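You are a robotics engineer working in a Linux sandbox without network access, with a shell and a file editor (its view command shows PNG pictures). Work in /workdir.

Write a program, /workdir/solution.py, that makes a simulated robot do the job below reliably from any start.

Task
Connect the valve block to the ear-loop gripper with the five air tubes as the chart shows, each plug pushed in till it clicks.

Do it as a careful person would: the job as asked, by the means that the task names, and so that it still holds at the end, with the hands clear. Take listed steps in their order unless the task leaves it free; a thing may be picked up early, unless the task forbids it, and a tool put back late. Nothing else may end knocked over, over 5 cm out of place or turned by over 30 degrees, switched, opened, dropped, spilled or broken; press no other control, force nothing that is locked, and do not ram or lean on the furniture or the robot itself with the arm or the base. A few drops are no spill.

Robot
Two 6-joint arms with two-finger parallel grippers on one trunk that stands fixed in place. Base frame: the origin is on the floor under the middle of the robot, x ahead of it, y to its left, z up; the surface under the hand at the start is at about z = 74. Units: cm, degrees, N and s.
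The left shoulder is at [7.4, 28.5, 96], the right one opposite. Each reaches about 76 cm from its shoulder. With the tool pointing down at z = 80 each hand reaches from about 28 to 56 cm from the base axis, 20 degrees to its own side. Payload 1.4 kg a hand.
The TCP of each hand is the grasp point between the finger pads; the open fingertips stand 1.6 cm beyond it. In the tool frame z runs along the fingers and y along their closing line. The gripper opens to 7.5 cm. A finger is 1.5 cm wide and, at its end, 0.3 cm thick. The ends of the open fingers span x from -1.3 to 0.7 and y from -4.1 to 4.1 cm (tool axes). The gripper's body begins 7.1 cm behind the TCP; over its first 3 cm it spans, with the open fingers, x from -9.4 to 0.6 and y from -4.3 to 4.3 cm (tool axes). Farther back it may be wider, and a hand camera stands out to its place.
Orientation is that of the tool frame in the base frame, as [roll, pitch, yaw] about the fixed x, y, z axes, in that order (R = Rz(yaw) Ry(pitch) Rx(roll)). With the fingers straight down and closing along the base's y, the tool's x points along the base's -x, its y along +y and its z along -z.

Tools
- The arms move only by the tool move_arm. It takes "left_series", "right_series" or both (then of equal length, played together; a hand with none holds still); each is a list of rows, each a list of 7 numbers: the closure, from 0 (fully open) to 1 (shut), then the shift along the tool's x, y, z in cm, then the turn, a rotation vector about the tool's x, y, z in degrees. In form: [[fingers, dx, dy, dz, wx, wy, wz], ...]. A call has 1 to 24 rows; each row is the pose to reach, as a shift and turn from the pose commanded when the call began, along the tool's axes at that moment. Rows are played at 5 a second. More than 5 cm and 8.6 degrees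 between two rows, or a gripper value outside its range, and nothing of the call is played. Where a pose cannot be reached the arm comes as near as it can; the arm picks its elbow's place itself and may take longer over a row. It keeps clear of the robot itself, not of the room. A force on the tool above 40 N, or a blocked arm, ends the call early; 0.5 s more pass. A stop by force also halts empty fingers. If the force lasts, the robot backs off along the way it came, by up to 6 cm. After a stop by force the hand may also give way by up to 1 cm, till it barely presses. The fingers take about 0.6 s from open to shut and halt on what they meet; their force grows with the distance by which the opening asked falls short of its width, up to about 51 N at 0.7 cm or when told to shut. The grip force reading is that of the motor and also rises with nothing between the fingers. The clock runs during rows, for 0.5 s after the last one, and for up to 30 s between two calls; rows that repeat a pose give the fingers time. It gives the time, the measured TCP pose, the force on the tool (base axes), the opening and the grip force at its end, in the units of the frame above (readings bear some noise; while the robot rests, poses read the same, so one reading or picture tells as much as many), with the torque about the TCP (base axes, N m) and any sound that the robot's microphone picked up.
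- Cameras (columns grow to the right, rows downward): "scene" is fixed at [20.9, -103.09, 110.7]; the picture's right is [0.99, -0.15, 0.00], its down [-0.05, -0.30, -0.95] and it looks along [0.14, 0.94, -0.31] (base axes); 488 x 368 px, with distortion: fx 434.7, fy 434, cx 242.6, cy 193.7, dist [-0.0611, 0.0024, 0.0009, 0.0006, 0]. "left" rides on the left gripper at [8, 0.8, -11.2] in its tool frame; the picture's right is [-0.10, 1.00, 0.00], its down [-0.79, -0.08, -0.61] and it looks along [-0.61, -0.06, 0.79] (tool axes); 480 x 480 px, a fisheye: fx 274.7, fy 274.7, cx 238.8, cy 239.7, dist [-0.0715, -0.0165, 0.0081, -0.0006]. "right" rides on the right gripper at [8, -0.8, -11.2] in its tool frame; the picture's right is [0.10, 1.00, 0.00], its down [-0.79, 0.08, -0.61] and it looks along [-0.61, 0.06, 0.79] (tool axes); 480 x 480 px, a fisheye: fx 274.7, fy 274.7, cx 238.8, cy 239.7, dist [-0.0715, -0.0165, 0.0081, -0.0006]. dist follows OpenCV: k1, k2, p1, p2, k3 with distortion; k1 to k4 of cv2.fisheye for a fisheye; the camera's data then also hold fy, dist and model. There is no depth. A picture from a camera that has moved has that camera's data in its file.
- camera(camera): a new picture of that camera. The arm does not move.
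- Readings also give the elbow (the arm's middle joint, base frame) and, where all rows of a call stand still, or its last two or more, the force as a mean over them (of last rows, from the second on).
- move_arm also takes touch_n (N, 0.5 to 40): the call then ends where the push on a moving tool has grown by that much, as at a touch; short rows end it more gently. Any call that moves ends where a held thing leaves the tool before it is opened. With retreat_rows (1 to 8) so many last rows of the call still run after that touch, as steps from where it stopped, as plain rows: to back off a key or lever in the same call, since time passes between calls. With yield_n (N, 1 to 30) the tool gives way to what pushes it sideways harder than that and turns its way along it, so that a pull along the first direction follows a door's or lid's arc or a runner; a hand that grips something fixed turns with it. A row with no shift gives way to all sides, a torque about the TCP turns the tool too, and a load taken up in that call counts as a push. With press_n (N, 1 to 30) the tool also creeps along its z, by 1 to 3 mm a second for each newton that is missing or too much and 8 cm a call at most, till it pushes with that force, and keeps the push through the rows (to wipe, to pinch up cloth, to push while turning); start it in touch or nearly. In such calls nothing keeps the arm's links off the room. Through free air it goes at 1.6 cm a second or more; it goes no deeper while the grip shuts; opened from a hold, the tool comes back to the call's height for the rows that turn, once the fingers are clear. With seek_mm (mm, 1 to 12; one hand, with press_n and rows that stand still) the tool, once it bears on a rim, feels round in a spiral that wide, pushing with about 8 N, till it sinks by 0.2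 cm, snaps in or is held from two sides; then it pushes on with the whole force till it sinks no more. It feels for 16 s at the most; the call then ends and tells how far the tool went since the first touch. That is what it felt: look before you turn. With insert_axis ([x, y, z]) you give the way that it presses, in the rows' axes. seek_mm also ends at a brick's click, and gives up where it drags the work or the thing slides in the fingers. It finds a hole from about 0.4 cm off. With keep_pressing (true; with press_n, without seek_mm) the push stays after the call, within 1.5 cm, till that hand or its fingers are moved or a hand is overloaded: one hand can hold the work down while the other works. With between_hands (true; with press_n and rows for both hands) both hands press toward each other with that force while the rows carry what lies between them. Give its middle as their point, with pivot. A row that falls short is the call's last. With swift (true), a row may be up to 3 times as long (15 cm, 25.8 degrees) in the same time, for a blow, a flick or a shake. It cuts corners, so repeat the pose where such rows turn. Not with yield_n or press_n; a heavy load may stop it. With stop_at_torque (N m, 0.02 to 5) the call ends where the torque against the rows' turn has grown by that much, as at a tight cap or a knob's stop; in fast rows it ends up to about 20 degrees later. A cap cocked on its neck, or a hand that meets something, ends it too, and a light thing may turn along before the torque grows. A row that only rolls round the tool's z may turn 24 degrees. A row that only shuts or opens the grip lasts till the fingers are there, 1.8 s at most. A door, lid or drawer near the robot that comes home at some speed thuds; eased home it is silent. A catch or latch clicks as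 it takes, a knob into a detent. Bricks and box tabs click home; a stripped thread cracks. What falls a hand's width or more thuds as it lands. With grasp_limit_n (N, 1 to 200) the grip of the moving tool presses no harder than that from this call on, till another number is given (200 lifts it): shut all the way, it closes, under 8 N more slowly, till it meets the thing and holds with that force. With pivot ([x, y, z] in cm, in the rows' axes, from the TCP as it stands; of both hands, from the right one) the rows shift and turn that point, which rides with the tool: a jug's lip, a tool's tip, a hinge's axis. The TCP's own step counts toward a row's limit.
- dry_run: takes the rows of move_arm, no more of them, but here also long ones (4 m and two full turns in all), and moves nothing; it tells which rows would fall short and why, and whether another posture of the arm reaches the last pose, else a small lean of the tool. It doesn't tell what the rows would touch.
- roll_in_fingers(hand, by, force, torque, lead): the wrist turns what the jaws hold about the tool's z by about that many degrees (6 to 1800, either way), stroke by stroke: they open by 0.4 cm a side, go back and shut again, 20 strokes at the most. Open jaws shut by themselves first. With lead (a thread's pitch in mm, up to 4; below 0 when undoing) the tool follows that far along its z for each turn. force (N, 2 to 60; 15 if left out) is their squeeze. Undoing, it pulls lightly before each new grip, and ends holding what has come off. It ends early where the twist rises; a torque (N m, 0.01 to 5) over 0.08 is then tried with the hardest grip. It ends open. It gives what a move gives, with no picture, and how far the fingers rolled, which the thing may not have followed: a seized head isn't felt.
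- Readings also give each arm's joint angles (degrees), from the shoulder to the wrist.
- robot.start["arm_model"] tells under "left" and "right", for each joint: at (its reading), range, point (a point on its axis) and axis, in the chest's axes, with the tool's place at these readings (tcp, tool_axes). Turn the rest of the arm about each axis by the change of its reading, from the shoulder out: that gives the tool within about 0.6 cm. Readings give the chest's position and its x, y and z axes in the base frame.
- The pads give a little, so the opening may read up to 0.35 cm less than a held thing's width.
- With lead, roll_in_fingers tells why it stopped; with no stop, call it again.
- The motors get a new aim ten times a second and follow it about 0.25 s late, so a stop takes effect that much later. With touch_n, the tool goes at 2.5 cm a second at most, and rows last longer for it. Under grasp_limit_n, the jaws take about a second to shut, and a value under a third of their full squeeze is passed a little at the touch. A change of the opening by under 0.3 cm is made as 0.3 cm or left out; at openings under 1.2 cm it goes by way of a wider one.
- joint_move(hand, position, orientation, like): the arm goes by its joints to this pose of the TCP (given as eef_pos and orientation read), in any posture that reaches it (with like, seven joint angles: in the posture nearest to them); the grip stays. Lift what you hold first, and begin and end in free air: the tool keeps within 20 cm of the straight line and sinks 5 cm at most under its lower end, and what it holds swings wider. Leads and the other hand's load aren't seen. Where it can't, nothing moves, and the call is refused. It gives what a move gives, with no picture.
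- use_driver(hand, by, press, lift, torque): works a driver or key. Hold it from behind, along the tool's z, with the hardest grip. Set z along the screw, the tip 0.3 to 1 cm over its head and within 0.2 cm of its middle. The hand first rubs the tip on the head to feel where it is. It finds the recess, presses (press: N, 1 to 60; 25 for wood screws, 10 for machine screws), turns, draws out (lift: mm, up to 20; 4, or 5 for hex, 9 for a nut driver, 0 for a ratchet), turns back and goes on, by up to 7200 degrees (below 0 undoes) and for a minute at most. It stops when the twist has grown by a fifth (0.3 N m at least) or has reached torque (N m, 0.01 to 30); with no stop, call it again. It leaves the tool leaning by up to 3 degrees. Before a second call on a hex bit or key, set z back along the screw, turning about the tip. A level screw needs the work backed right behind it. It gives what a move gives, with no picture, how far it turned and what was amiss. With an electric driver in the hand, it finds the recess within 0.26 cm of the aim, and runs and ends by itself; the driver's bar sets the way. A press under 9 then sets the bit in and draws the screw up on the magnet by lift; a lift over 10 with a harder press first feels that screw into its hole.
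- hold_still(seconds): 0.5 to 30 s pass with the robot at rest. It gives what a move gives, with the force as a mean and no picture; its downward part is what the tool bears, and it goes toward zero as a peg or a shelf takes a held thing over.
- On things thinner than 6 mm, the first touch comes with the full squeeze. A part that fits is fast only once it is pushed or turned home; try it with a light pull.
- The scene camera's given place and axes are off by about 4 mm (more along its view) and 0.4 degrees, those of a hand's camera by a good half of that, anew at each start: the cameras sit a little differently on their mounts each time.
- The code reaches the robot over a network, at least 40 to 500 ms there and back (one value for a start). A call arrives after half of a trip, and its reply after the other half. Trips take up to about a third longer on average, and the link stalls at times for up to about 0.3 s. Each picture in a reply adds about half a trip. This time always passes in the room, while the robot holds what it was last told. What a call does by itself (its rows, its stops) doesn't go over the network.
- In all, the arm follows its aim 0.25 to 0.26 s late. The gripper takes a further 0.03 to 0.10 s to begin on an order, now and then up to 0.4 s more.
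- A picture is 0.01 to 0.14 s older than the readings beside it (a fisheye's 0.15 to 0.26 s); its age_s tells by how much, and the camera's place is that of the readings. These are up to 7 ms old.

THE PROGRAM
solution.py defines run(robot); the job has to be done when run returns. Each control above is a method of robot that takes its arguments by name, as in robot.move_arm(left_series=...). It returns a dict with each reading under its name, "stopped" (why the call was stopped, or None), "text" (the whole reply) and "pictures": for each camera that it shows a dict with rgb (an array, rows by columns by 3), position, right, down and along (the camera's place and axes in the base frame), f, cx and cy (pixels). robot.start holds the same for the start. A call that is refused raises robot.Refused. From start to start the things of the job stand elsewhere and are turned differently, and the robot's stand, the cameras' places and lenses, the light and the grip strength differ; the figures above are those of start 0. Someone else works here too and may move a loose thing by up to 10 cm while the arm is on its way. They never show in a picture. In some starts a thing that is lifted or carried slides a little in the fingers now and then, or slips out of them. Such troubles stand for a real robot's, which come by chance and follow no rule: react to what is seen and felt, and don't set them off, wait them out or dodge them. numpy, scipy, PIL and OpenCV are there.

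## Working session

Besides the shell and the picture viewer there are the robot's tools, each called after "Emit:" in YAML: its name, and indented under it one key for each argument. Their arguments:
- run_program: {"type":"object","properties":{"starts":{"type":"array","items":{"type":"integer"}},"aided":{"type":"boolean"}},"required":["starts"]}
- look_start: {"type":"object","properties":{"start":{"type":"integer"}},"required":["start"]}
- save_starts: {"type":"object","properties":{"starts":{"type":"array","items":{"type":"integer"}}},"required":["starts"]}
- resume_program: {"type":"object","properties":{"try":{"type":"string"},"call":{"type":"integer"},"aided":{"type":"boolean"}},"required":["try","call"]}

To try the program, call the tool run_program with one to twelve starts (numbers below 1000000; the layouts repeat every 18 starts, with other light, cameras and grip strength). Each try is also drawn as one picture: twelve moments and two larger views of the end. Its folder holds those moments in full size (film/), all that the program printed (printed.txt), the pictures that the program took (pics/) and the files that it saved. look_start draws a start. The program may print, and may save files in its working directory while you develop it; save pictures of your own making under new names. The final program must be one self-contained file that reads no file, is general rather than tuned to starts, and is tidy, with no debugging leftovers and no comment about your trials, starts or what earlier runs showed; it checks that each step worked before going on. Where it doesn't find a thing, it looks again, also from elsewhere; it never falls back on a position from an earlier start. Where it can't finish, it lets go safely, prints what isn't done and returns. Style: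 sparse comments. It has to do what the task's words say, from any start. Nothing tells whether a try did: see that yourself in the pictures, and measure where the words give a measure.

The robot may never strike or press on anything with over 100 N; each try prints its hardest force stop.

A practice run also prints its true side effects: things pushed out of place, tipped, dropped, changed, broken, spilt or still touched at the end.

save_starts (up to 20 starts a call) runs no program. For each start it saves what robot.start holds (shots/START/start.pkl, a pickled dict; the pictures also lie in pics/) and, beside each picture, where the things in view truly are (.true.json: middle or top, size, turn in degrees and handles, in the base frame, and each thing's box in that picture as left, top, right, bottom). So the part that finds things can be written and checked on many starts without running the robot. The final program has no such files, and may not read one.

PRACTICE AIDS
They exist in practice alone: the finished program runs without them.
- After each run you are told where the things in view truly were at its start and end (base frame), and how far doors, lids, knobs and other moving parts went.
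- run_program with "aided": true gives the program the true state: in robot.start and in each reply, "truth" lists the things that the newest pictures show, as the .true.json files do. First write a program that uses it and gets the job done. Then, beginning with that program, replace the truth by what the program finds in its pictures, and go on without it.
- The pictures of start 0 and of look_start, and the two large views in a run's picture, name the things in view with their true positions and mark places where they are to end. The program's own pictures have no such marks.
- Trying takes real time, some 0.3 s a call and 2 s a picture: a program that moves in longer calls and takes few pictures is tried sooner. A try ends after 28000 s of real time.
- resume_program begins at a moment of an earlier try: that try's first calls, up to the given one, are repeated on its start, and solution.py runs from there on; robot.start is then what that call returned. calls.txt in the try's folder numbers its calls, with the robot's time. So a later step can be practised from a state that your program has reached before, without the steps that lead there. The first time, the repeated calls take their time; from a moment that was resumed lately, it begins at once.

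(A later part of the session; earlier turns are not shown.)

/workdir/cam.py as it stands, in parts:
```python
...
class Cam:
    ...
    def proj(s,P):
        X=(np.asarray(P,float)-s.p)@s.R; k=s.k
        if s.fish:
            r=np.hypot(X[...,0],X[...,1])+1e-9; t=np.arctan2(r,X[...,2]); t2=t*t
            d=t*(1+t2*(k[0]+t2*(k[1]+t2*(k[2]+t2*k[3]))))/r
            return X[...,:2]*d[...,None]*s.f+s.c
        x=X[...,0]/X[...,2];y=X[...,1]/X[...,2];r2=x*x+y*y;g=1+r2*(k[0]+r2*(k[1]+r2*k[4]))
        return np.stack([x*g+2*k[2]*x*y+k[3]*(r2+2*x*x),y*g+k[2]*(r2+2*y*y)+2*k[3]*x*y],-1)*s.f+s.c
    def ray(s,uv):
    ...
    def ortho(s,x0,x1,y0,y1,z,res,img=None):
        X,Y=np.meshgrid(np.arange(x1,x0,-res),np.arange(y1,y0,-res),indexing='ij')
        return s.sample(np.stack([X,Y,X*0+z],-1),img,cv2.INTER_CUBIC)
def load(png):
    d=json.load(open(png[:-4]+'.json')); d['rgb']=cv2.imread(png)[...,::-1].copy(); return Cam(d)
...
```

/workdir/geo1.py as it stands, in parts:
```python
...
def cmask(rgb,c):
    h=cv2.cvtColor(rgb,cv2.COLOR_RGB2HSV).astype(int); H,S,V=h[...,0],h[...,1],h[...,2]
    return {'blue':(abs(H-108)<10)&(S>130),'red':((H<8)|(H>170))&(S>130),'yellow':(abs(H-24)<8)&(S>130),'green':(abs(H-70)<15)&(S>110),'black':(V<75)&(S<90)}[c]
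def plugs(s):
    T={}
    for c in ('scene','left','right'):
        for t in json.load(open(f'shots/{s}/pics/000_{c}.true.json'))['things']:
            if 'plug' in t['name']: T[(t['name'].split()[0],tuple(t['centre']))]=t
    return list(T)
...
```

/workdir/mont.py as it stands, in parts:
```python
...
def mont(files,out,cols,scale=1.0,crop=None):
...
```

```bash
cd /workdir && cat blk1.py && cat geo1.py && cat solution.py
```

```text
from cam import *
from scipy.optimize import least_squares
import glob
np.set_printoptions(precision=2,suppress=True,linewidth=200)
RES=0.08
def patches(kind,df):
    w=1.04 if kind=='valve' else 1.92
    P=[]
    for i in range(5):
        y=4.2*(2-i)
        P+=[('ring',np.array([0,y,0.]),1.12,1.12),('top',np.array([-1.95,y,0.]),w,0.88),('front',np.array([-df,y,-1.1]),w,0.88)]
    P+=[('front',np.array([-df,y,-2.85]),2.0,0.72) for y in (4.2,0,-4.2)]
    return P
def grid(face,c,hw,hh,res=RES):
    a=np.arange(-round(hw/res),round(hw/res)+1)*res; b=np.arange(-round(hh/res),round(hh/res)+1)*res
    d=np.array([0,0,-1.]) if face=='front' else np.array([-1.,0,0])
    return c+a[None,:,None]*np.array([0,-1.,0])+b[:,None,None]*d,d
def chans(c):
    if not hasattr(c,'g'):
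        f=c.rgb.astype(np.float32); c.g=f.mean(2); c.b=f[...,0]-f[...,2]
    return c
def ringT():
    G,_=grid('ring',np.zeros(3),1.12,1.12); x,y=abs(G[...,0]),abs(G[...,1]); h=np.maximum(y,0.5*y+0.866*x)
    return np.exp(-((h-0.69)/0.17)**2).astype(np.float32)
def peak(m):
    j,i=np.unravel_index(m.argmax(),m.shape)
    if not(0<i<m.shape[1]-1 and 0<j<m.shape[0]-1): return None
    q=lambda a,b,c:0.5*(a-c)/(a-2*b+c-1e-9)
    return i+q(*m[j,i-1:i+2])-(m.shape[1]-1)/2,j+q(*m[j-1:j+2,i])-(m.shape[0]-1)/2,m[j,i]
def match(c,B,P,T,reach):
    obs=[]
    for k,((face,X,hw,hh),t) in enumerate(zip(P,T)):
        G,d=grid(face,X,hw+round(reach/RES)*RES,hh+round(reach/RES)*RES)
        u=c.proj(B[:3,:3]@X+B[:3,3])
        if np.hypot(*(u-c.c))>255 or u.min()<8 or u.max()>472: continue
        im=c.sample(G@B[:3,:3].T+B[:3,3],c.b if face=='ring' else c.g)
        r=peak(cv2.matchTemplate(im,t,cv2.TM_CCOEFF_NORMED))
        if r and r[2]>(0.4 if face=='ring' else 0.55):
            Y=X+RES*(r[0]*np.array([0,-1.,0])+r[1]*d); obs.append((k,c.proj(B[:3,:3]@Y+B[:3,3]),r[2]))
    return obs
def mv(B,x):
    C=B.copy(); C[:3,:3]=rv(x[3:])@B[:3,:3]; C[:3,3]+=x[:3]; return C
def fit(c,B,P,obs,fs=0.5):
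    X=np.array([P[o[0]][1] for o in obs]); u=np.array([o[1] for o in obs])
    def f(x):
        C=mv(B,x); return np.r_[(c.proj(X@C[:3,:3].T+C[:3,3])-u).ravel(),x[:3]/5,x[3:]/0.2]
    r=least_squares(f,np.zeros(6),loss='cauchy',f_scale=fs); return mv(B,r.x),np.hypot(*r.fun[:-6].reshape(-1,2).T)
def refine(c,B,P,T):
    for reach,fs in ((1.2,3),(0.64,1),(0.32,0.5),(0.24,0.5)):
        obs=match(c,B,P,T,reach)
        if len(obs)<5: return None
        B,e=fit(c,B,P,obs,fs)
    return B,obs,e
def coarse(c,P,T):
    best=(-9,None); res=0.16
    for yaw in np.radians(np.arange(-18,19,3)):
        Rz=rv([0,0,yaw]); O=np.array([50,c.p[1],78.])
        Gt,_=grid('top',np.zeros(3),36,14,res); S=0;n=0
        Gw=Gt@Rz.T+O
        g=c.sample(Gw,c.g); bb=c.sample(Gw,c.b)
        for (face,X,hw,hh),t in zip(P,T):
            if face=='front': continue
            t2=cv2.GaussianBlur(t,(0,0),1.0)[::2,::2]
            m=cv2.matchTemplate(bb if face=='ring' else g,t2,cv2.TM_CCOEFF_NORMED)
            m=cv2.dilate(m,np.ones((3,5)))
            M=np.float32([[1,0,(t2.shape[1]-1)/2+X[1]/res],[0,1,(t2.shape[0]-1)/2+X[0]/res]])
            S=S+cv2.warpAffine(np.maximum(m,0)**2,M,g.shape[::-1]); n+=1
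        j,i=np.unravel_index(S.argmax(),S.shape)
        if S[j,i]>best[0]:
            B=np.eye(4);B[:3,:3]=Rz;B[:3,3]=Gw[j,i]; best=(S[j,i],B)
    return best
def cut(c,B,P):
    return [ringT() if p[0]=='ring' else c.sample(grid(*p)[0]@B[:3,:3].T+B[:3,3],c.g,cv2.INTER_CUBIC) for p in P]
if __name__=='__main__':
    T0=pickle.load(open('blk0.pkl','rb'))
    c=load('runs/002_start0/pics/006_left.png')
    u=(np.array([(440,1253),(340,1268),(250,1286),(176,1306),(114,1325),(497,1205),(486,1127),(50,1312)])-(0,960)+0.5)/2-0.5
    X=np.array([[0,4.2*(2-i),0] for i in range(5)]+[[-3.4,10.67,0],[-3.4,10.67,-3.8],[-3.4,-10.67,0]])+T0['valve'][1]
    r=least_squares(lambda x:(c.moved(x).proj(X)-u).ravel(),np.zeros(6),loss='soft_l1'); print(r.fun)
    T0['valve']=(c.moved(r.x),T0['valve'][1],3.4)
    M={}
    for kind,side in (('valve','left'),('gripper','right')):
        c,O,df=T0[kind]; B=np.eye(4);B[:3,3]=O; P=patches(kind,3.4); T=cut(chans(c),B,P)
        views=[]
        for s in range(12):
            fs=sorted(glob.glob(f'runs/004_start{s}/pics/*_{side}.png'))[2:6]
            for f in fs:
                c=chans(load(f)); sc,B=coarse(c,P,T); r=refine(c,B,P,T)
                ok=r is not None and (r[2]<0.8).sum()>=9
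                print(kind,s,f[-13:-4],round(sc,1),None if r is None else (r[0][:3,3],len(r[1]),(r[2]<0.8).sum(),np.median(r[2]).round(2)),end=' | ')
                if ok: views.append((f,r[0]))
            print()
        M[kind]=(P,T,views)
    pickle.dump(M,open('blk1.pkl','wb'))
from cam import *
from scipy.optimize import least_squares
np.set_printoptions(precision=2,suppress=True,linewidth=200)
def cmask(rgb,c):
    h=cv2.cvtColor(rgb,cv2.COLOR_RGB2HSV).astype(int); H,S,V=h[...,0],h[...,1],h[...,2]
    return {'blue':(abs(H-108)<10)&(S>130),'red':((H<8)|(H>170))&(S>130),'yellow':(abs(H-24)<8)&(S>130),'green':(abs(H-70)<15)&(S>110),'black':(V<75)&(S<90)}[c]
def plugs(s):
    T={}
    for c in ('scene','left','right'):
        for t in json.load(open(f'shots/{s}/pics/000_{c}.true.json'))['things']:
            if 'plug' in t['name']: T[(t['name'].split()[0],tuple(t['centre']))]=t
    return list(T)
def calib(c,PL):
    O=[]
    for col,P in PL:
        if col=='black': continue
        m=cv2.morphologyEx(cmask(c.rgb,col).astype(np.uint8),cv2.MORPH_OPEN,np.ones((5,5)))
        n,l,st,ce=cv2.connectedComponentsWithStats(m)
        if n<2: continue
        u=c.proj(P); d=np.linalg.norm(ce[1:]-u,axis=1); i=d.argmin()
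        if d[i]<25 and st[i+1,4]<500: O.append((P,ce[i+1]))
    P=np.array([o[0] for o in O]);u=np.array([o[1] for o in O])
    f=lambda x:np.r_[(c.moved(x).proj(P)-u).ravel(),x[:3]/1.0,x[3:]/0.08]
    r=least_squares(f,np.zeros(6),loss='soft_l1'); return r.x,np.abs(r.fun[:-6]).mean(),len(O)
if __name__=='__main__':
  for s in range(18):
    PL=plugs(s)
    for cn in ('left','right','scene'):
        c=load(f'shots/{s}/pics/000_{cn}.png'); x,e,n=calib(c,PL); print(s,cn,x[:3],np.degrees(x[3:]),round(e,2),n,end=' | ')
    print()
import sys; sys.path.insert(0,'/workdir')
from arm import *
from blk1 import *
MOD=pickle.load(open('/workdir/blk2.pkl','rb'))
def align(a,b):
    v=np.cross(a,b); return rv(v/(np.linalg.norm(v)+1e-12)*np.arctan2(np.linalg.norm(v),a@b))
def run(robot):
    b=Bot(robot); S='left'; A=Arm(b,S,pickle.load(open('/workdir/shots/0/start.pkl','rb'))); A.grip=1.
    A.cp,A.cR=A.k.fk(A.q()+[-0.2,1.22,-1.25,0.55,-0.31,0.15])[:2]
    P,T=MOD['valve'][:2]
    B=np.eye(4); B[:3,3]=[48.5,-5.1,78.3]
    try:
        C=None
        for h in (1.5,0.5,0.3,None):
            c=chans(Cam(b.cam(S))); p,R=b.pose(S)
            if C is None:
                C=R.T@(c.p+c.ray([240.8,214.5])*14.6-p); a=np.array([np.sin(np.radians(55)),0,np.cos(np.radians(55))]); print('C',C)
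            B,obs,e=refine(c,B,P,T); E=align(B[:3,2],U)
            port=B[:3,:3]@[0,8.4,0]+B[:3,3]; tip=C+2.1*a
            off=E@(port-p-R@tip); print('B',B[:3,3],np.degrees(lg(B[:3,:3])),len(obs),np.median(e),'off',off,'axis',E@R@a,b.truth('blue')[0])
            if h is None: break
            Q=align(E@R@a,-U)
            A.fine(p+off+U*h+E@R@tip-Q@E@R@tip,Q@R)
        p0,R0=p+off,R
        A.fine(p0-0.5*U,R0)
        b.cam(S); print(b.truth('blue')[0],A.pose()[0]-p0)
        for F in (3,6,9,12,15,18,21,24,27,10,3,0):
            q=A.q(p0-0.8*U,R0); qc=A.loaded(q,-F*U,C)
            r=A.send(A.line(*A.k.fk(qc)[:2],step=1.5,turn=4,hold=2)); p,R=A.pose()
            print(F,'pos',p-p0,'rot',np.degrees(lg(R@R0.T)),'dq',qc-A.q(),r['left_mean force'],r['left_moment'],r['stopped'],r['left_grip_width'],[l for l in r['text'].split('\n') if not l.startswith(('left','right','chest','t:'))])
            if F in (12,27,0): b.cam(S); print(b.truth('blue')[0])
            if r['stopped']: break
        A.grip=0.66; A.send([(A.cp,A.cR)]*4); b.cam(S); print(b.truth('blue'))
        p,R=b.pose(S); A.fine(p+[-5,0,3],R); b.cam(S); print(b.truth('blue'))
    finally: b.save()
```

View /workdir/start0/pics/000_scene.png

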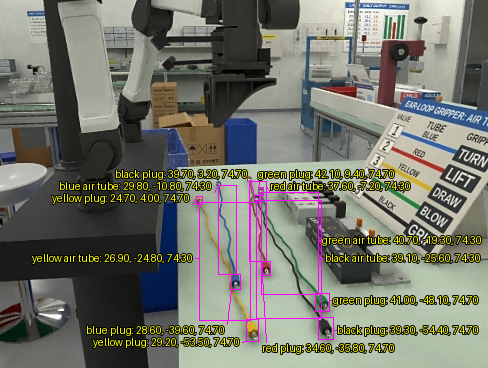

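```bash
cd /workdir && ls runs runs/004_start0 runs/004_start0/pics v | head -120; cat shots/0/pics/000_left.true.json | head -60; python3 -c "
import pickle
s=pickle.load(open('shots/0/start.pkl','rb'))
print(s.keys()); print(s['arm_model']['left']); print(s['text'])"
```

```text
runs:
002_start0
003_start0
004_start0
004_start1
004_start10
004_start11
004_start2
004_start3
004_start4
004_start5
004_start6
004_start7
004_start8
004_start9
005_start0
006_start0

runs/004_start0:
calls.txt
film
film.png
log.pkl
pics
printed.txt
solution.py

runs/004_start0/pics:
000_left.json
000_left.png
000_right.json
000_right.png
000_scene.json
000_scene.png
002_left.json
002_left.png
003_right.json
003_right.png
005_left.json
005_left.png
006_right.json
006_right.png
009_left.json
009_left.png
010_right.json
010_right.png
012_left.json
012_left.png
013_right.json
013_right.png
015_left.json
015_left.png
016_right.json
016_right.png
020_left.json
020_left.png
021_right.json
021_right.png

v:
a.png
b.png
c.png
d.png
{"time_s": 0.0, "things": [{"name": "blue air tube", "centre": [29.8, -10.8, 74.3], "corners": [[28.8, -37.3, 74.7], [28.8, -37.3, 74.7], [31.0, 15.6, 74.7], [31.0, 15.6, 74.7]], "top_z": 74.7, "box": [7, 131, 331, 187]}, {"name": "blue plug", "centre": [31.1, 17.9, 74.7], "size": [1.6, 1.4, 4.2], "yaw": -3.0, "tilt": 90, "foot_top_z": [73.7, 75.7], "box": [327, 126, 358, 141]}, {"name": "blue plug", "centre": [28.6, -39.6, 74.7], "size": [1.6, 1.4, 4.2], "yaw": -4.0, "tilt": 90, "foot_top_z": [73.7, 75.7], "box": [-5, 182, 8, 194]}, {"name": "red air tube", "centre": [37.6, -7.2, 74.3], "corners": [[34.8, -33.5, 74.7], [34.8, -33.5, 74.7], [40.5, 19.2, 74.7], [40.5, 19.2, 74.7]], "top_z": 74.7, "box": [29, 188, 347, 210]}, {"name": "red plug", "centre": [40.7, 21.5, 74.7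], "size": [1.6, 1.4, 4.2], "yaw": -6.0, "tilt": 90, "foot_top_z": [73.7, 75.7], "box": [345, 185, 370, 197]}, {"name": "red plug", "centre": [34.6, -35.8, 74.7], "size": [1.6, 1.4, 4.2], "yaw": -6.0, "tilt": 90, "foot_top_z": [73.7, 75.7], "box": [15, 205, 31, 216]}, {"name": "yellow air tube", "centre": [26.9, -24.8, 74.3], "corners": [[24.8, 1.7, 74.7], [29.0, -51.2, 74.7], [29.0, -51.2, 74.7], [24.8, 1.7, 74.7]], "top_z": 74.7, "box": [-22, 93, 215, 204]}, {"name": "yellow plug", "centre": [24.7, 4.0, 74.7], "size": [1.6, 1.4, 4.2], "yaw": 5.0, "tilt": 90, "foot_top_z": [73.7, 75.7], "box": [214, 85, 252, 98]}, {"name": "yellow plug", "centre": [29.2, -53.5, 74.7], "size": [1.6, 1.4, 4.2], "yaw": 4.0, "tilt": 90, "foot_top_z": [73.7, 75.7], "box": [-28, 200, -20, 210]}, {"name": "green air tube", "centre": [40.7, -19.3, 74.3], "corners": [[41.8, 7.2, 74.7], [41.0, -45.8, 74.7], [41.0, -45.8, 74.7], [41.8, 7.2, 74.7]], "top_z": 74.7, "box": [10, 204, 270, 245]}, {"name": "green plug", "centre": [42.1, 9.4, 74.7], "size": [1.6, 1.4, 4.2], "yaw": -7.0, "tilt": 90, "foot_top_z": [73.7, 75.7], "box": [268, 200, 298, 211]}, {"name": "green plug", "centre": [41.0, -48.1, 74.7], "size": [1.6, 1.4, 4.2], "yaw": 1.0, "tilt": 90, "foot_top_z": [73.7, 75.7], "box": [1, 240, 11, 248]}, {"name": "black air tube", "centre": [39.1, -25.6, 74.3], "corners": [[39.6, 0.9, 74.7], [39.3, -52.1, 74.7], [39.3, -52.1, 74.7], [39.6, 0.9, 74.7]], "top_z": 74.7, "box": [-6, 195, 224, 241]}, {"name": "black plug", "centre": [39.7, 3.2, 74.7], "size": [1.6, 1.4, 4.2], "yaw": -4.0, "tilt": 90, "foot_top_z": [73.7, 75.7], "box": [224, 191, 255, 202]}, {"name": "black plug", "centre": [39.3, -54.4, 74.7], "size": [1.6, 1.4, 4.2], "yaw": 0.0, "tilt": 90, "foot_top_z": [73.7, 75.7], "box": [-13, 237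, -5, 245]}]}dict_keys(['stopped', 'text', 't', 'left_eef_pos', 'left_orientation', 'left_contact_force', 'left_moment', 'left_grip_width', 'left_grasp_force', 'left_joint angles', 'left_elbow', 'right_eef_pos', 'right_orientation', 'right_contact_force', 'right_moment', 'right_grip_width', 'right_grasp_force', 'right_joint angles', 'right_elbow', 'chest position', 'chest axes', 'pictures', 'arm_model'])
{'at': [47.22, 22.94, 0.0, 78.51, 78.07, 90.24, 47.06], 'range': [[-148.0, 173.0], [-88.0, 118.0], [0.0, 0.0], [2.0, 175.0], [-88.0, 88.0], [2.0, 178.0], [-118.0, 118.0]], 'point': [[6.0, 30.0, -4.09], [7.36, 28.53, 0.0], [7.36, 28.53, 0.0], [14.35, 20.98, 24.31], [31.46, 2.48, 25.33], [34.19, -0.46, 17.96], [31.54, 2.42, 14.4]], 'axis': [[0.0, 0.0, -1.0], [0.734, 0.6792, 0.0], [0.0, 0.0, 0.0], [0.734, 0.6792, 0.0], [0.734, 0.6792, 0.0], [0.6792, -0.7339, 0.0083], [-0.0086, 0.0033, 1.0]], 'slides': [False, False, False, False, False, False, False], 'tcp': [27.25, 2.39, 1.26], 'tool_axes': [[-1.0, 0.0027, -0.0086], [0.0028, 1.0, -0.0032], [0.0086, -0.0033, -1.0]]}
t: 0.0
left_eef_pos: [27.26, 2.39, 97.26]
left_orientation: [-179.8, 0.5, 179.9]
left_contact_force: [-0.2, -1.1, 0.3]
left_moment: [0.0, 0.0, -0.01]
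left_grip_width: 7.5
left_grasp_force: 0.1
left_joint angles: [47.2, 22.9, 0.0, 78.5, 78.1, 90.2, 47.1]
left_elbow: [14.3, 21.0, 120.29]
right_eef_pos: [26.79, -28.86, 101.04]
right_orientation: [179.6, 0.0, -179.9]
right_contact_force: [0.2, -0.6, -0.6]
right_moment: [0.01, 0.02, -0.01]
right_grip_width: 7.5
right_grasp_force: 0.1
right_joint angles: [2.3, -4.1, 0.0, 101.6, 82.5, 89.6, 2.2]
right_elbow: [6.12, -30.0, 122.29]
chest position: [-0.02, -0.01, 96.01]
chest axes: [[1.0, 0.0004, 0.0], [-0.0004, 1.0, 0.0], [0.0, 0.0, 1.0]]
```

```bash
cd /workdir && cat runs/004_start0/solution.py; cat mont.py; python3 mont.py v/a.png 4 1 runs/004_start0/pics/00{0,2,5}_left.png runs/004_start0/pics/020_left.png runs/004_start0/pics/00{0,3,6}_right.png runs/004_start0/pics/021_right.png
```

```text
import sys; sys.path.insert(0,'/workdir')
from dev import *
from cam import *
import io,contextlib
def run(robot):
    b=Bot(robot)
    def pics(): b.call('camera',camera='left'); b.call('camera',camera='right')
    try:
        b.both(([32,18,100],insR(0,0)),([32,-36,100],insR(0,0)),1.0); pics()
        b.both(([38,3,93],insR(0,20)),([38,-24,93],insR(0,20)),1.0); pics()
        b.both(([46,3,88],insR(0,35)),([46,-24,88],insR(0,35)),1.0); pics()
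        b.both(([47,7,87],insR(0,55)),([47,-20,87],insR(0,55)),1.0); pics()
        b.both(([48,-1,85],insR(0,55)),([48,-28,85],insR(0,55)),1.0); pics()
        b.both(([38,15,92],insR(0,0)),([38,-30,92],insR(0,0)),0.55)
        b.both(([36,24,84],pickR(90,55)),([36,-36,84],pickR(-90,55)),0.55); pics()
    finally: b.save()
import sys,cv2,numpy as np
def mont(files,out,cols,scale=1.0,crop=None):
    ims=[]
    for f in files:
        im=cv2.imread(f) if isinstance(f,str) else f
        if crop: im=im[crop[1]:crop[3],crop[0]:crop[2]]
        im=cv2.resize(im,None,fx=scale,fy=scale,interpolation=cv2.INTER_CUBIC)
        if isinstance(f,str): cv2.putText(im,'/'.join(f.split('/')[-3::2]),(3,12),0,0.4,(0,255,255),1)
        ims.append(im)
    h=max(i.shape[0] for i in ims);w=max(i.shape[1] for i in ims)
    rows=(len(ims)+cols-1)//cols
    M=np.zeros((rows*h,cols*w,3),np.uint8)
    for k,i in enumerate(ims): M[k//cols*h:k//cols*h+i.shape[0],k%cols*w:k%cols*w+i.shape[1]]=i
    cv2.imwrite(out,M)
if __name__=='__main__':
    mont(sys.argv[4:],sys.argv[1],int(sys.argv[2]),float(sys.argv[3]))
```

View /workdir/v/a.png

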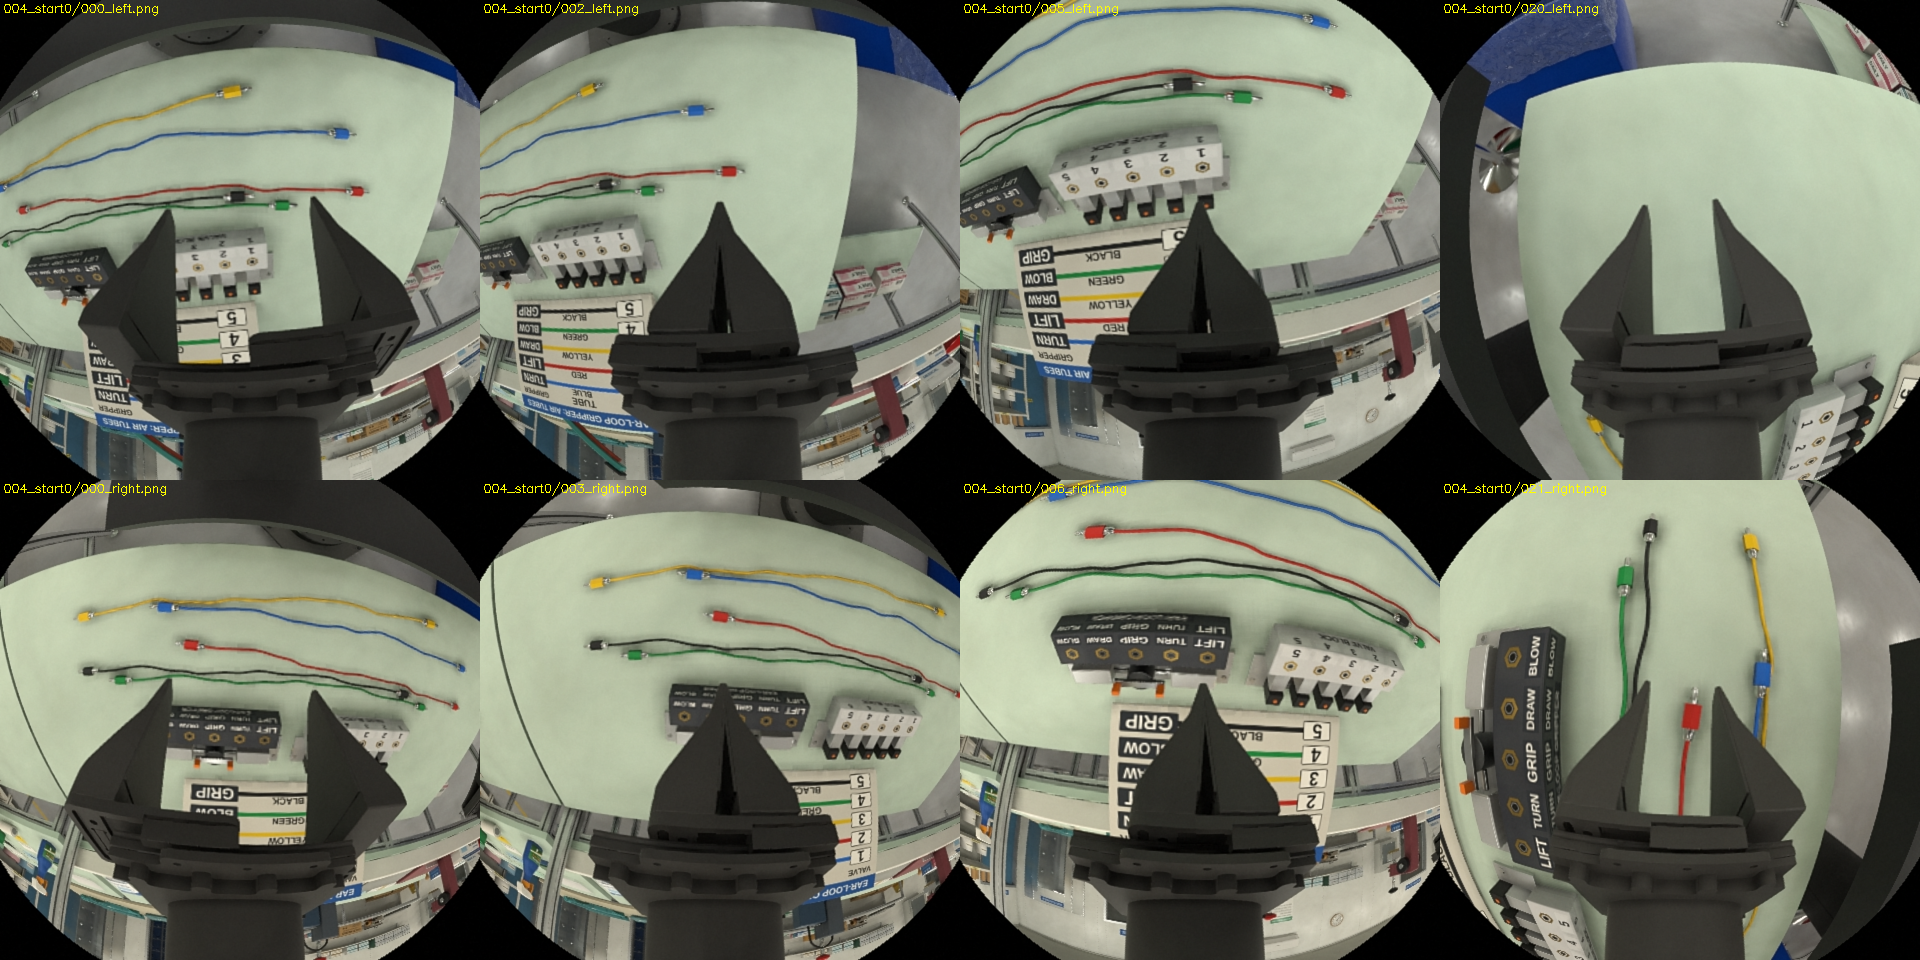

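```bash
cd /workdir && cat cal2.py | head -60; python3 - <<'E'
from mont import *
fs=[f'shots/{s}/pics/000_{c}.png' for c in ('left','right') for s in range(6)]
mont(fs,'v/a.png',3,2.6,(135,180,365,290))
E
```

```text
from blk1 import *
import copy
DATA=pickle.load(open('cal1.pkl','rb'))
for s,(V,known) in DATA.items():
    st=pickle.load(open(f'shots/{s}/start.pkl','rb')); K={a:Kin(st,a) for a in ('left','right')}
    keys=sorted({(v[0],v[1]) for v in V})
    def f(x):
        out=[]
        for side,tg,kind,q,c,p,R,X,u,B in V:
            i=0 if side=='left' else 1; o=x[7+12*i:19+12*i]; j=keys.index((side,tg)); d=x[31+6*j:37+6*j]
            p0,R0=K[side].fk(q)[:2]; p1,R1=K[side].fk(q+o[:6]+d)[:2]; D=R1@R0.T
            c2=copy.copy(c); c2.p=p1+D@(c.p-p0)+R1@o[6:9]; c2.R=D@c.R@rv(np.radians(o[9:]))
            b=x[0:3] if kind=='valve' else x[3:6]
            out.append((c2.proj(X@rv([0,0,b[2]]).T+[b[0],b[1],x[6]])-u).ravel()/0.15)
        pr=np.r_[[2]*6,[.15]*3,[.2]*3]
        return np.concatenate(out+[x[7:19]/pr,x[19:31]/pr,x[31:]/0.3])
    x0=np.zeros(31+6*len(keys)); x0[:2]=known['valve'][:2,3]; x0[3:5]=known['gripper'][:2,3]; x0[6]=77.8
    r=least_squares(f,x0); x=r.x
    print(s,'blocks',x[:2],np.degrees(x[2]).round(1),x[3:5],np.degrees(x[5]).round(1),x[6].round(2),'L',x[7:13].round(1),'R',x[19:25].round(1),'rms',np.sqrt((r.fun**2).mean()).round(2))
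    if s<4:
        for j,kk in enumerate(keys): print('     ',kk,x[31+6*j:37+6*j])
```

View /workdir/v/a.png

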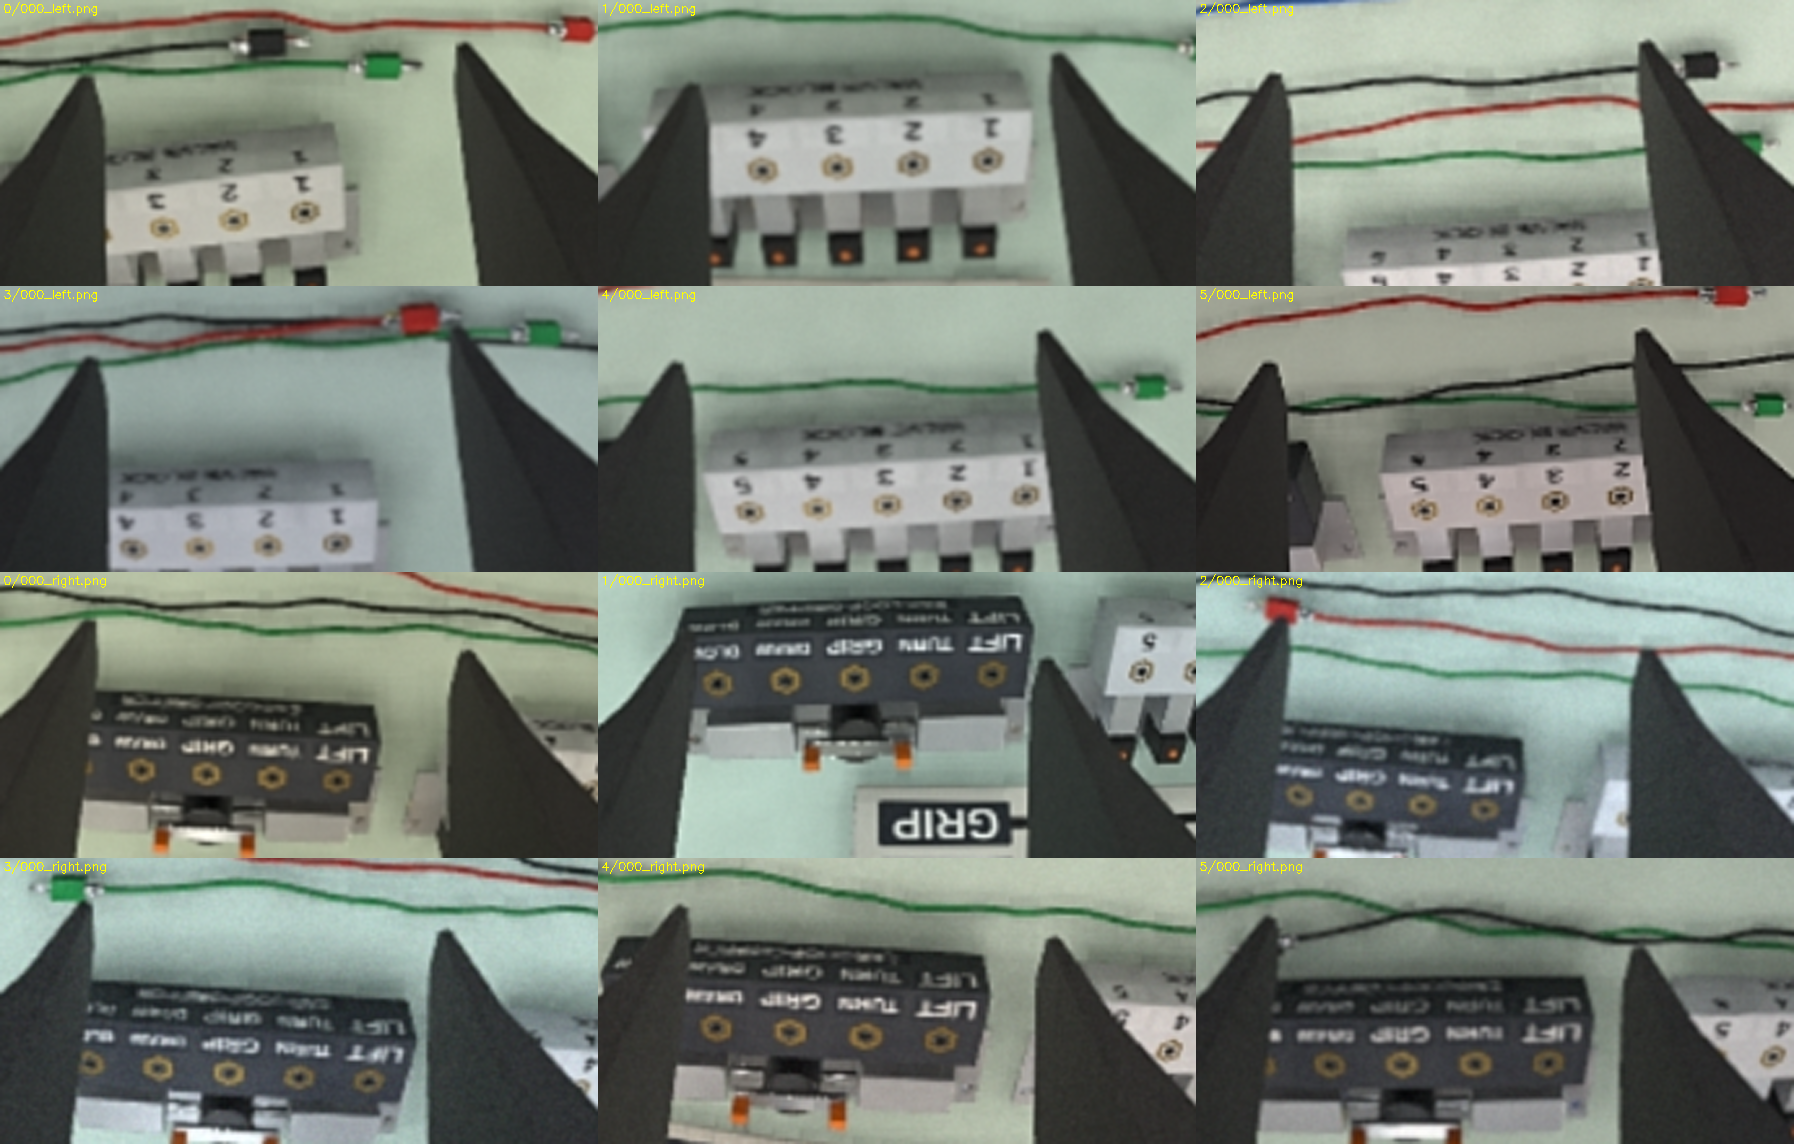

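```bash
cd /workdir && cat > t1.py <<'E'
from blk1 import *
def tip(c,u0):
    g=c.rgb.astype(np.float32).max(2); g=cv2.resize(g,None,fx=4,fy=4,interpolation=cv2.INTER_CUBIC)
    x,y=int(u0[0]*4),int(u0[1]*4); w=g[y-32:y+48,x-32:x+32]
    lo,hi=np.percentile(w,[8,80]); m=w<(lo+hi)/2
    n,l=cv2.connectedComponents(m.astype(np.uint8)); k=np.bincount(l[-1][l[-1]>0]).argmax(); m=l==k
    top=np.nonzero(m.any(1))[0][0]; ys,xs=np.nonzero(m[top:top+14])
    return np.array([(x-32+xs.mean()+.5)/4-.5,(y-32+top)/4-.5])
for side in ('left','right'):
  for s in range(18):
    st=pickle.load(open(f'shots/{s}/start.pkl','rb')); c=Cam(st['pictures'][side])
    p=np.array(st[side+'_eef_pos']);R=Rot.from_euler('xyz',st[side+'_orientation'],degrees=True).as_matrix()
    m=R.T@(c.p-p); M=R.T@c.R
    if s==0: M0=M
    U0=[(168,209),(314,197)] if side=='left' else [(168,198),(315,211)]
    u=np.array([tip(c,x) for x in U0]); r=c.ray(u)@c.R@M0.T
    y=r[:,1]/np.hypot(r[:,0],r[:,2]); d=7.8/(y[1]-y[0])
    print(side,s,m,np.degrees(lg(M0.T@M)),c.f,c.c,u.ravel(),'depth %.2f y %.2f ang'%(d,d*y.mean()),np.degrees(np.arctan2(-r[:,0],r[:,2])),st[side+'_grip_width'])
E
python3 t1.py
```

```text
left 0 [  7.98   0.75 -11.14] [0. 0. 0.] [274.7 274.7] [238.8 239.7] [167.37 208.5  313.3  195.75] depth 14.20 y -0.68 ang [29.58 29.48] 7.5
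left 1 [  7.99   0.8  -11.18] [-0.01 -0.   -0.03] [274.7 274.7] [238.8 239.7] [170.57 211.   312.01 200.  ] depth 14.68 y -0.66 ang [30.2  30.37] 7.5
left 2 [  8.     0.73 -11.17] [0.03 0.12 0.  ] [274.7 274.7] [238.8 239.7] [164.34 207.75 308.43 195.  ] depth 14.37 y -0.91 ang [29.34 29.26] 7.51
left 3 [  7.97   0.73 -11.15] [-0.14  0.1   0.08] [274.7 274.7] [238.8 239.7] [169.07 206.75 309.63 193.  ] depth 14.76 y -0.75 ang [29.24 28.85] 7.49
left 4 [  7.99   0.76 -11.16] [-0.05  0.08  0.02] [274.7 274.7] [238.8 239.7] [164.37 208.75 307.55 196.5 ] depth 14.46 y -0.94 ang [29.56 29.57] 7.49
left 5 [  7.95   0.86 -11.19] [ 0.06  0.13 -0.  ] [274.7 274.7] [238.8 239.7] [162.79 208.75 307.55 196.  ] depth 14.29 y -0.98 ang [29.52 29.46] 7.51
left 6 [  8.03   0.79 -11.11] [-0.08  0.1  -0.02] [274.7 274.7] [238.8 239.7] [165.4  211.25 311.18 199.  ] depth 14.20 y -0.81 ang [30.13 30.14] 7.51
left 7 [  7.98   0.83 -11.16] [-0.02  0.03 -0.04] [274.7 274.7] [238.8 239.7] [166.32 209.25 307.77 197.25] depth 14.66 y -0.90 ang [29.72 29.73] 7.49
left 8 [  7.93   0.7  -11.16] [0.03 0.13 0.01] [274.7 274.7] [238.8 239.7] [169.13 208.   310.66 196.  ] depth 14.67 y -0.72 ang [29.51 29.5 ] 7.5
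left 9 [  7.91   0.81 -11.19] [-0.12  0.05  0.07] [274.7 274.7] [238.8 239.7] [165.39 211.   310.01 198.5 ] depth 14.31 y -0.85 ang [30.07 30.02] 7.5
left 10 [  7.92   0.84 -11.15] [-0.01  0.02 -0.01] [274.7 274.7] [238.8 239.7] [168.07 210.75 312.09 199.5 ] depth 14.40 y -0.72 ang [30.09 30.26] 7.5
left 11 [  7.96   0.83 -11.21] [-0.03  0.13  0.06] [274.7 274.7] [238.8 239.7] [163.5  205.   309.04 193.5 ] depth 14.23 y -0.90 ang [28.72 28.95] 7.5
left 12 [  7.99   0.77 -11.18] [0.13 0.05 0.04] [274.7 274.7] [238.8 239.7] [173.34 204.75 314.34 194.5 ] depth 14.76 y -0.49 ang [28.91 29.22] 7.5
left 13 [  7.92   0.75 -11.16] [ 0.03  0.11 -0.06] [274.7 274.7] [238.8 239.7] [170.72 211.25 312.06 199.  ] depth 14.69 y -0.65 ang [30.26 30.15] 7.5
left 14 [  7.92   0.83 -11.15] [-0.04  0.17  0.08] [274.7 274.7] [238.8 239.7] [167.22 212.   310.65 200.  ] depth 14.45 y -0.79 ang [30.34 30.35] 7.5
left 15 [  8.01   0.74 -11.16] [-0.    0.14  0.09] [274.7 274.7] [238.8 239.7] [169.83 203.   313.79 192.  ] depth 14.43 y -0.58 ang [28.45 28.68] 7.5
left 16 [  7.96   0.75 -11.17] [-0.12  0.01 -0.02] [274.7 274.7] [238.8 239.7] [167.73 211.   307.45 199.  ] depth 14.85 y -0.88 ang [30.13 30.1 ] 7.5
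left 17 [  7.93   0.74 -11.15] [-0.07  0.1   0.02] [274.7 274.7] [238.8 239.7] [167.69 212.   308.45 200.25] depth 14.73 y -0.85 ang [30.35 30.38] 7.5
right 0 [  7.84  -0.75 -11.1 ] [0. 0. 0.] [274.7 274.7] [238.8 239.7] [168.36 197.5  314.44 209.5 ] depth 14.17 y 0.87 ang [29.79 29.66] 7.5
right 1 [  7.91  -0.85 -11.1 ] [0.   0.02 0.  ] [274.7 274.7] [238.8 239.7] [171.64 192.25 308.4  212.5 ] depth 15.11 y 0.83 ang [28.64 30.46] 7.5
right 2 [  7.85  -0.82 -11.1 ] [0.07 0.09 0.03] [274.7 274.7] [238.8 239.7] [167.04 196.5  309.49 208.75] depth 14.57 y 0.71 ang [29.6  29.62] 7.51
right 3 [  7.86  -0.73 -11.11] [-0.2   0.12  0.15] [274.7 274.7] [238.8 239.7] [166.86 195.25 307.8  207.  ] depth 14.74 y 0.65 ang [29.33 29.29] 7.49
right 4 [  7.9   -0.84 -11.15] [-0.04  0.04 -0.04] [274.7 274.7] [238.8 239.7] [166.07 197.5  310.14 209.75] depth 14.39 y 0.69 ang [29.82 29.82] 7.49
right 5 [  8.05  -0.83 -11.08] [-0.03  0.08  0.1 ] [274.7 274.7] [238.8 239.7] [162.49 201.75 313.91 206.75] depth 13.71 y 0.67 ang [30.77 29.08] 7.51
right 6 [  7.9   -0.9  -11.12] [-0.01  0.16  0.04] [274.7 274.7] [238.8 239.7] [171.14 197.5  309.03 209.75] depth 15.06 y 0.84 ang [29.76 29.85] 7.51
right 7 [  8.04  -0.85 -11.12] [-0.06  0.07  0.06] [274.7 274.7] [238.8 239.7] [164.92 198.5  307.24 213.25] depth 14.56 y 0.60 ang [30.05 30.65] 7.49
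right 8 [  7.89  -0.7  -11.14] [0.06 0.06 0.07] [274.7 274.7] [238.8 239.7] [169.18 202.25 309.96 213.  ] depth 14.74 y 0.81 ang [30.79 30.53] 7.5
right 9 [  8.01  -0.72 -11.15] [-0.05 -0.03  0.09] [274.7 274.7] [238.8 239.7] [167.5  189.5  311.52 207.  ] depth 14.35 y 0.75 ang [28.1  29.19] 7.5
right 10 [  8.08  -0.78 -11.12] [-0.07  0.03  0.08] [274.7 274.7] [238.8 239.7] [167.07 197.5  309.26 209.75] depth 14.59 y 0.71 ang [29.81 29.85] 7.5
right 11 [  7.99  -0.83 -11.14] [-0.1   0.09  0.12] [274.7 274.7] [238.8 239.7] [170.24 200.   312.53 202.5 ] depth 14.66 y 0.88 ang [30.3  28.19] 7.5
right 12 [  7.87  -0.84 -11.11] [0.05 0.12 0.12] [274.7 274.7] [238.8 239.7] [167.58 197.25 307.64 209.75] depth 14.82 y 0.68 ang [29.75 29.89] 7.5
right 13 [  8.02  -0.67 -11.08] [ 0.07  0.07 -0.03] [274.7 274.7] [238.8 239.7] [168.1  193.   308.52 204.25] depth 14.80 y 0.70 ang [28.84 28.67] 7.5
right 14 [  8.03  -0.79 -11.12] [-0.15  0.12  0.03] [274.7 274.7] [238.8 239.7] [166.9  198.75 308.52 211.  ] depth 14.65 y 0.69 ang [30.08 30.14] 7.5
right 15 [  7.84  -0.82 -11.11] [0.02 0.06 0.17] [274.7 274.7] [238.8 239.7] [167.23 197.25 310.35 209.25] depth 14.49 y 0.74 ang [29.75 29.71] 7.5
right 16 [  7.9   -0.78 -11.13] [-0.08  0.01  0.02] [274.7 274.7] [238.8 239.7] [168.95 200.25 308.62 212.  ] depth 14.86 y 0.77 ang [30.37 30.35] 7.5
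right 17 [  7.87  -0.7  -11.15] [-0.06  0.07  0.06] [274.7 274.7] [238.8 239.7] [167.67 195.   315.58 207.75] depth 13.98 y 0.86 ang [29.27 29.25] 7.5
```

```bash
cd /workdir && cat > t2.py <<'E'
from geo1 import *
import glob
from collections import defaultdict
D=defaultdict(list)
for s in range(12):
    PL=plugs(s)
    for f in sorted(glob.glob(f'runs/004_start{s}/pics/*.png')):
        if 'scene' in f or not f[-13:].lstrip('/')[:3] in ('002','003','020','021'): continue
        c=load(f)
        G=c.ortho(24,42,c.p[1]-12,c.p[1]+12,74,0.5).reshape(-1,3); tab=np.median(G,0)
        D['table'].append(tab)
        for col,P in PL:
            if col=='black': m=(c.rgb.max(2)<0.45*tab.max())&(np.ptp(c.rgb,axis=2)<25)
            else: m=cmask(c.rgb,col)
            m=cv2.morphologyEx(m.astype(np.uint8),cv2.MORPH_OPEN,np.ones((7,7)))
            n,l,st,ce=cv2.connectedComponentsWithStats(m)
            if n<2: continue
            d=np.linalg.norm(ce[1:]-c.proj(P),axis=1); i=d.argmin()+1
            if d[i-1]<30 and st[i,4]<900:
                px=c.rgb[cv2.erode((l==i).astype(np.uint8),np.ones((3,3)))>0]/tab
                D[col].append(np.median(px,0))
for k,v in D.items():
    v=np.array(v); print(k,len(v),np.percentile(v,[0,50,100],axis=0).tolist() if k=='table' else np.percentile(v,[2,50,98],axis=0).ravel())
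    if k!='table':
        w=v/v.sum(1,keepdims=True); print('    chroma',np.percentile(w,[0,50,100],axis=0).ravel())
E
python3 t2.py; python3 - <<'E'
import sys; sys.path.insert(0,'/workdir')
import os; os.chdir('/workdir')
from mont import *
import glob
ims=[]
for side,groups in (('left',[['000'],['002','005'],['020']]),('right',[['021']])):
  for g in groups:
    fs=[f for n in g for f in glob.glob(f'runs/004_start*/pics/{n}_{side}.png')]
    ims.append(np.median([cv2.imread(f) for f in fs],0).astype(np.uint8))
for im in ims:
    for v in range(0,480,40):
        im[v,::4]=(0,0,255); im[::4,v]=(0,0,255)
mont(ims,'v/a.png',2,2,(40,160,440,400))
E
```

```text
table 43 [[133.0, 150.0, 131.0], [164.0, 176.0, 162.0], [203.0, 215.0, 213.0]]
blue 36 [0.2  0.44 0.93 0.26 0.51 1.04 0.32 0.61 1.23]
    chroma [0.12 0.28 0.55 0.14 0.28 0.57 0.16 0.29 0.6 ]
red 38 [0.92 0.22 0.21 1.01 0.25 0.24 1.15 0.31 0.31]
    chroma [0.64 0.16 0.14 0.67 0.17 0.16 0.69 0.18 0.18]
yellow 41 [1.05 0.79 0.14 1.15 0.86 0.18 1.45 1.12 0.26]
    chroma [0.5  0.38 0.05 0.52 0.39 0.08 0.54 0.41 0.11]
green 36 [0.19 0.63 0.35 0.24 0.68 0.39 0.31 0.81 0.48]
    chroma [0.15 0.5  0.29 0.18 0.52 0.3  0.2  0.55 0.3 ]
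black 31 [0.19 0.17 0.19 0.25 0.24 0.26 0.33 0.31 0.33]
    chroma [0.33 0.31 0.33 0.34 0.32 0.34 0.35 0.33 0.36]
```

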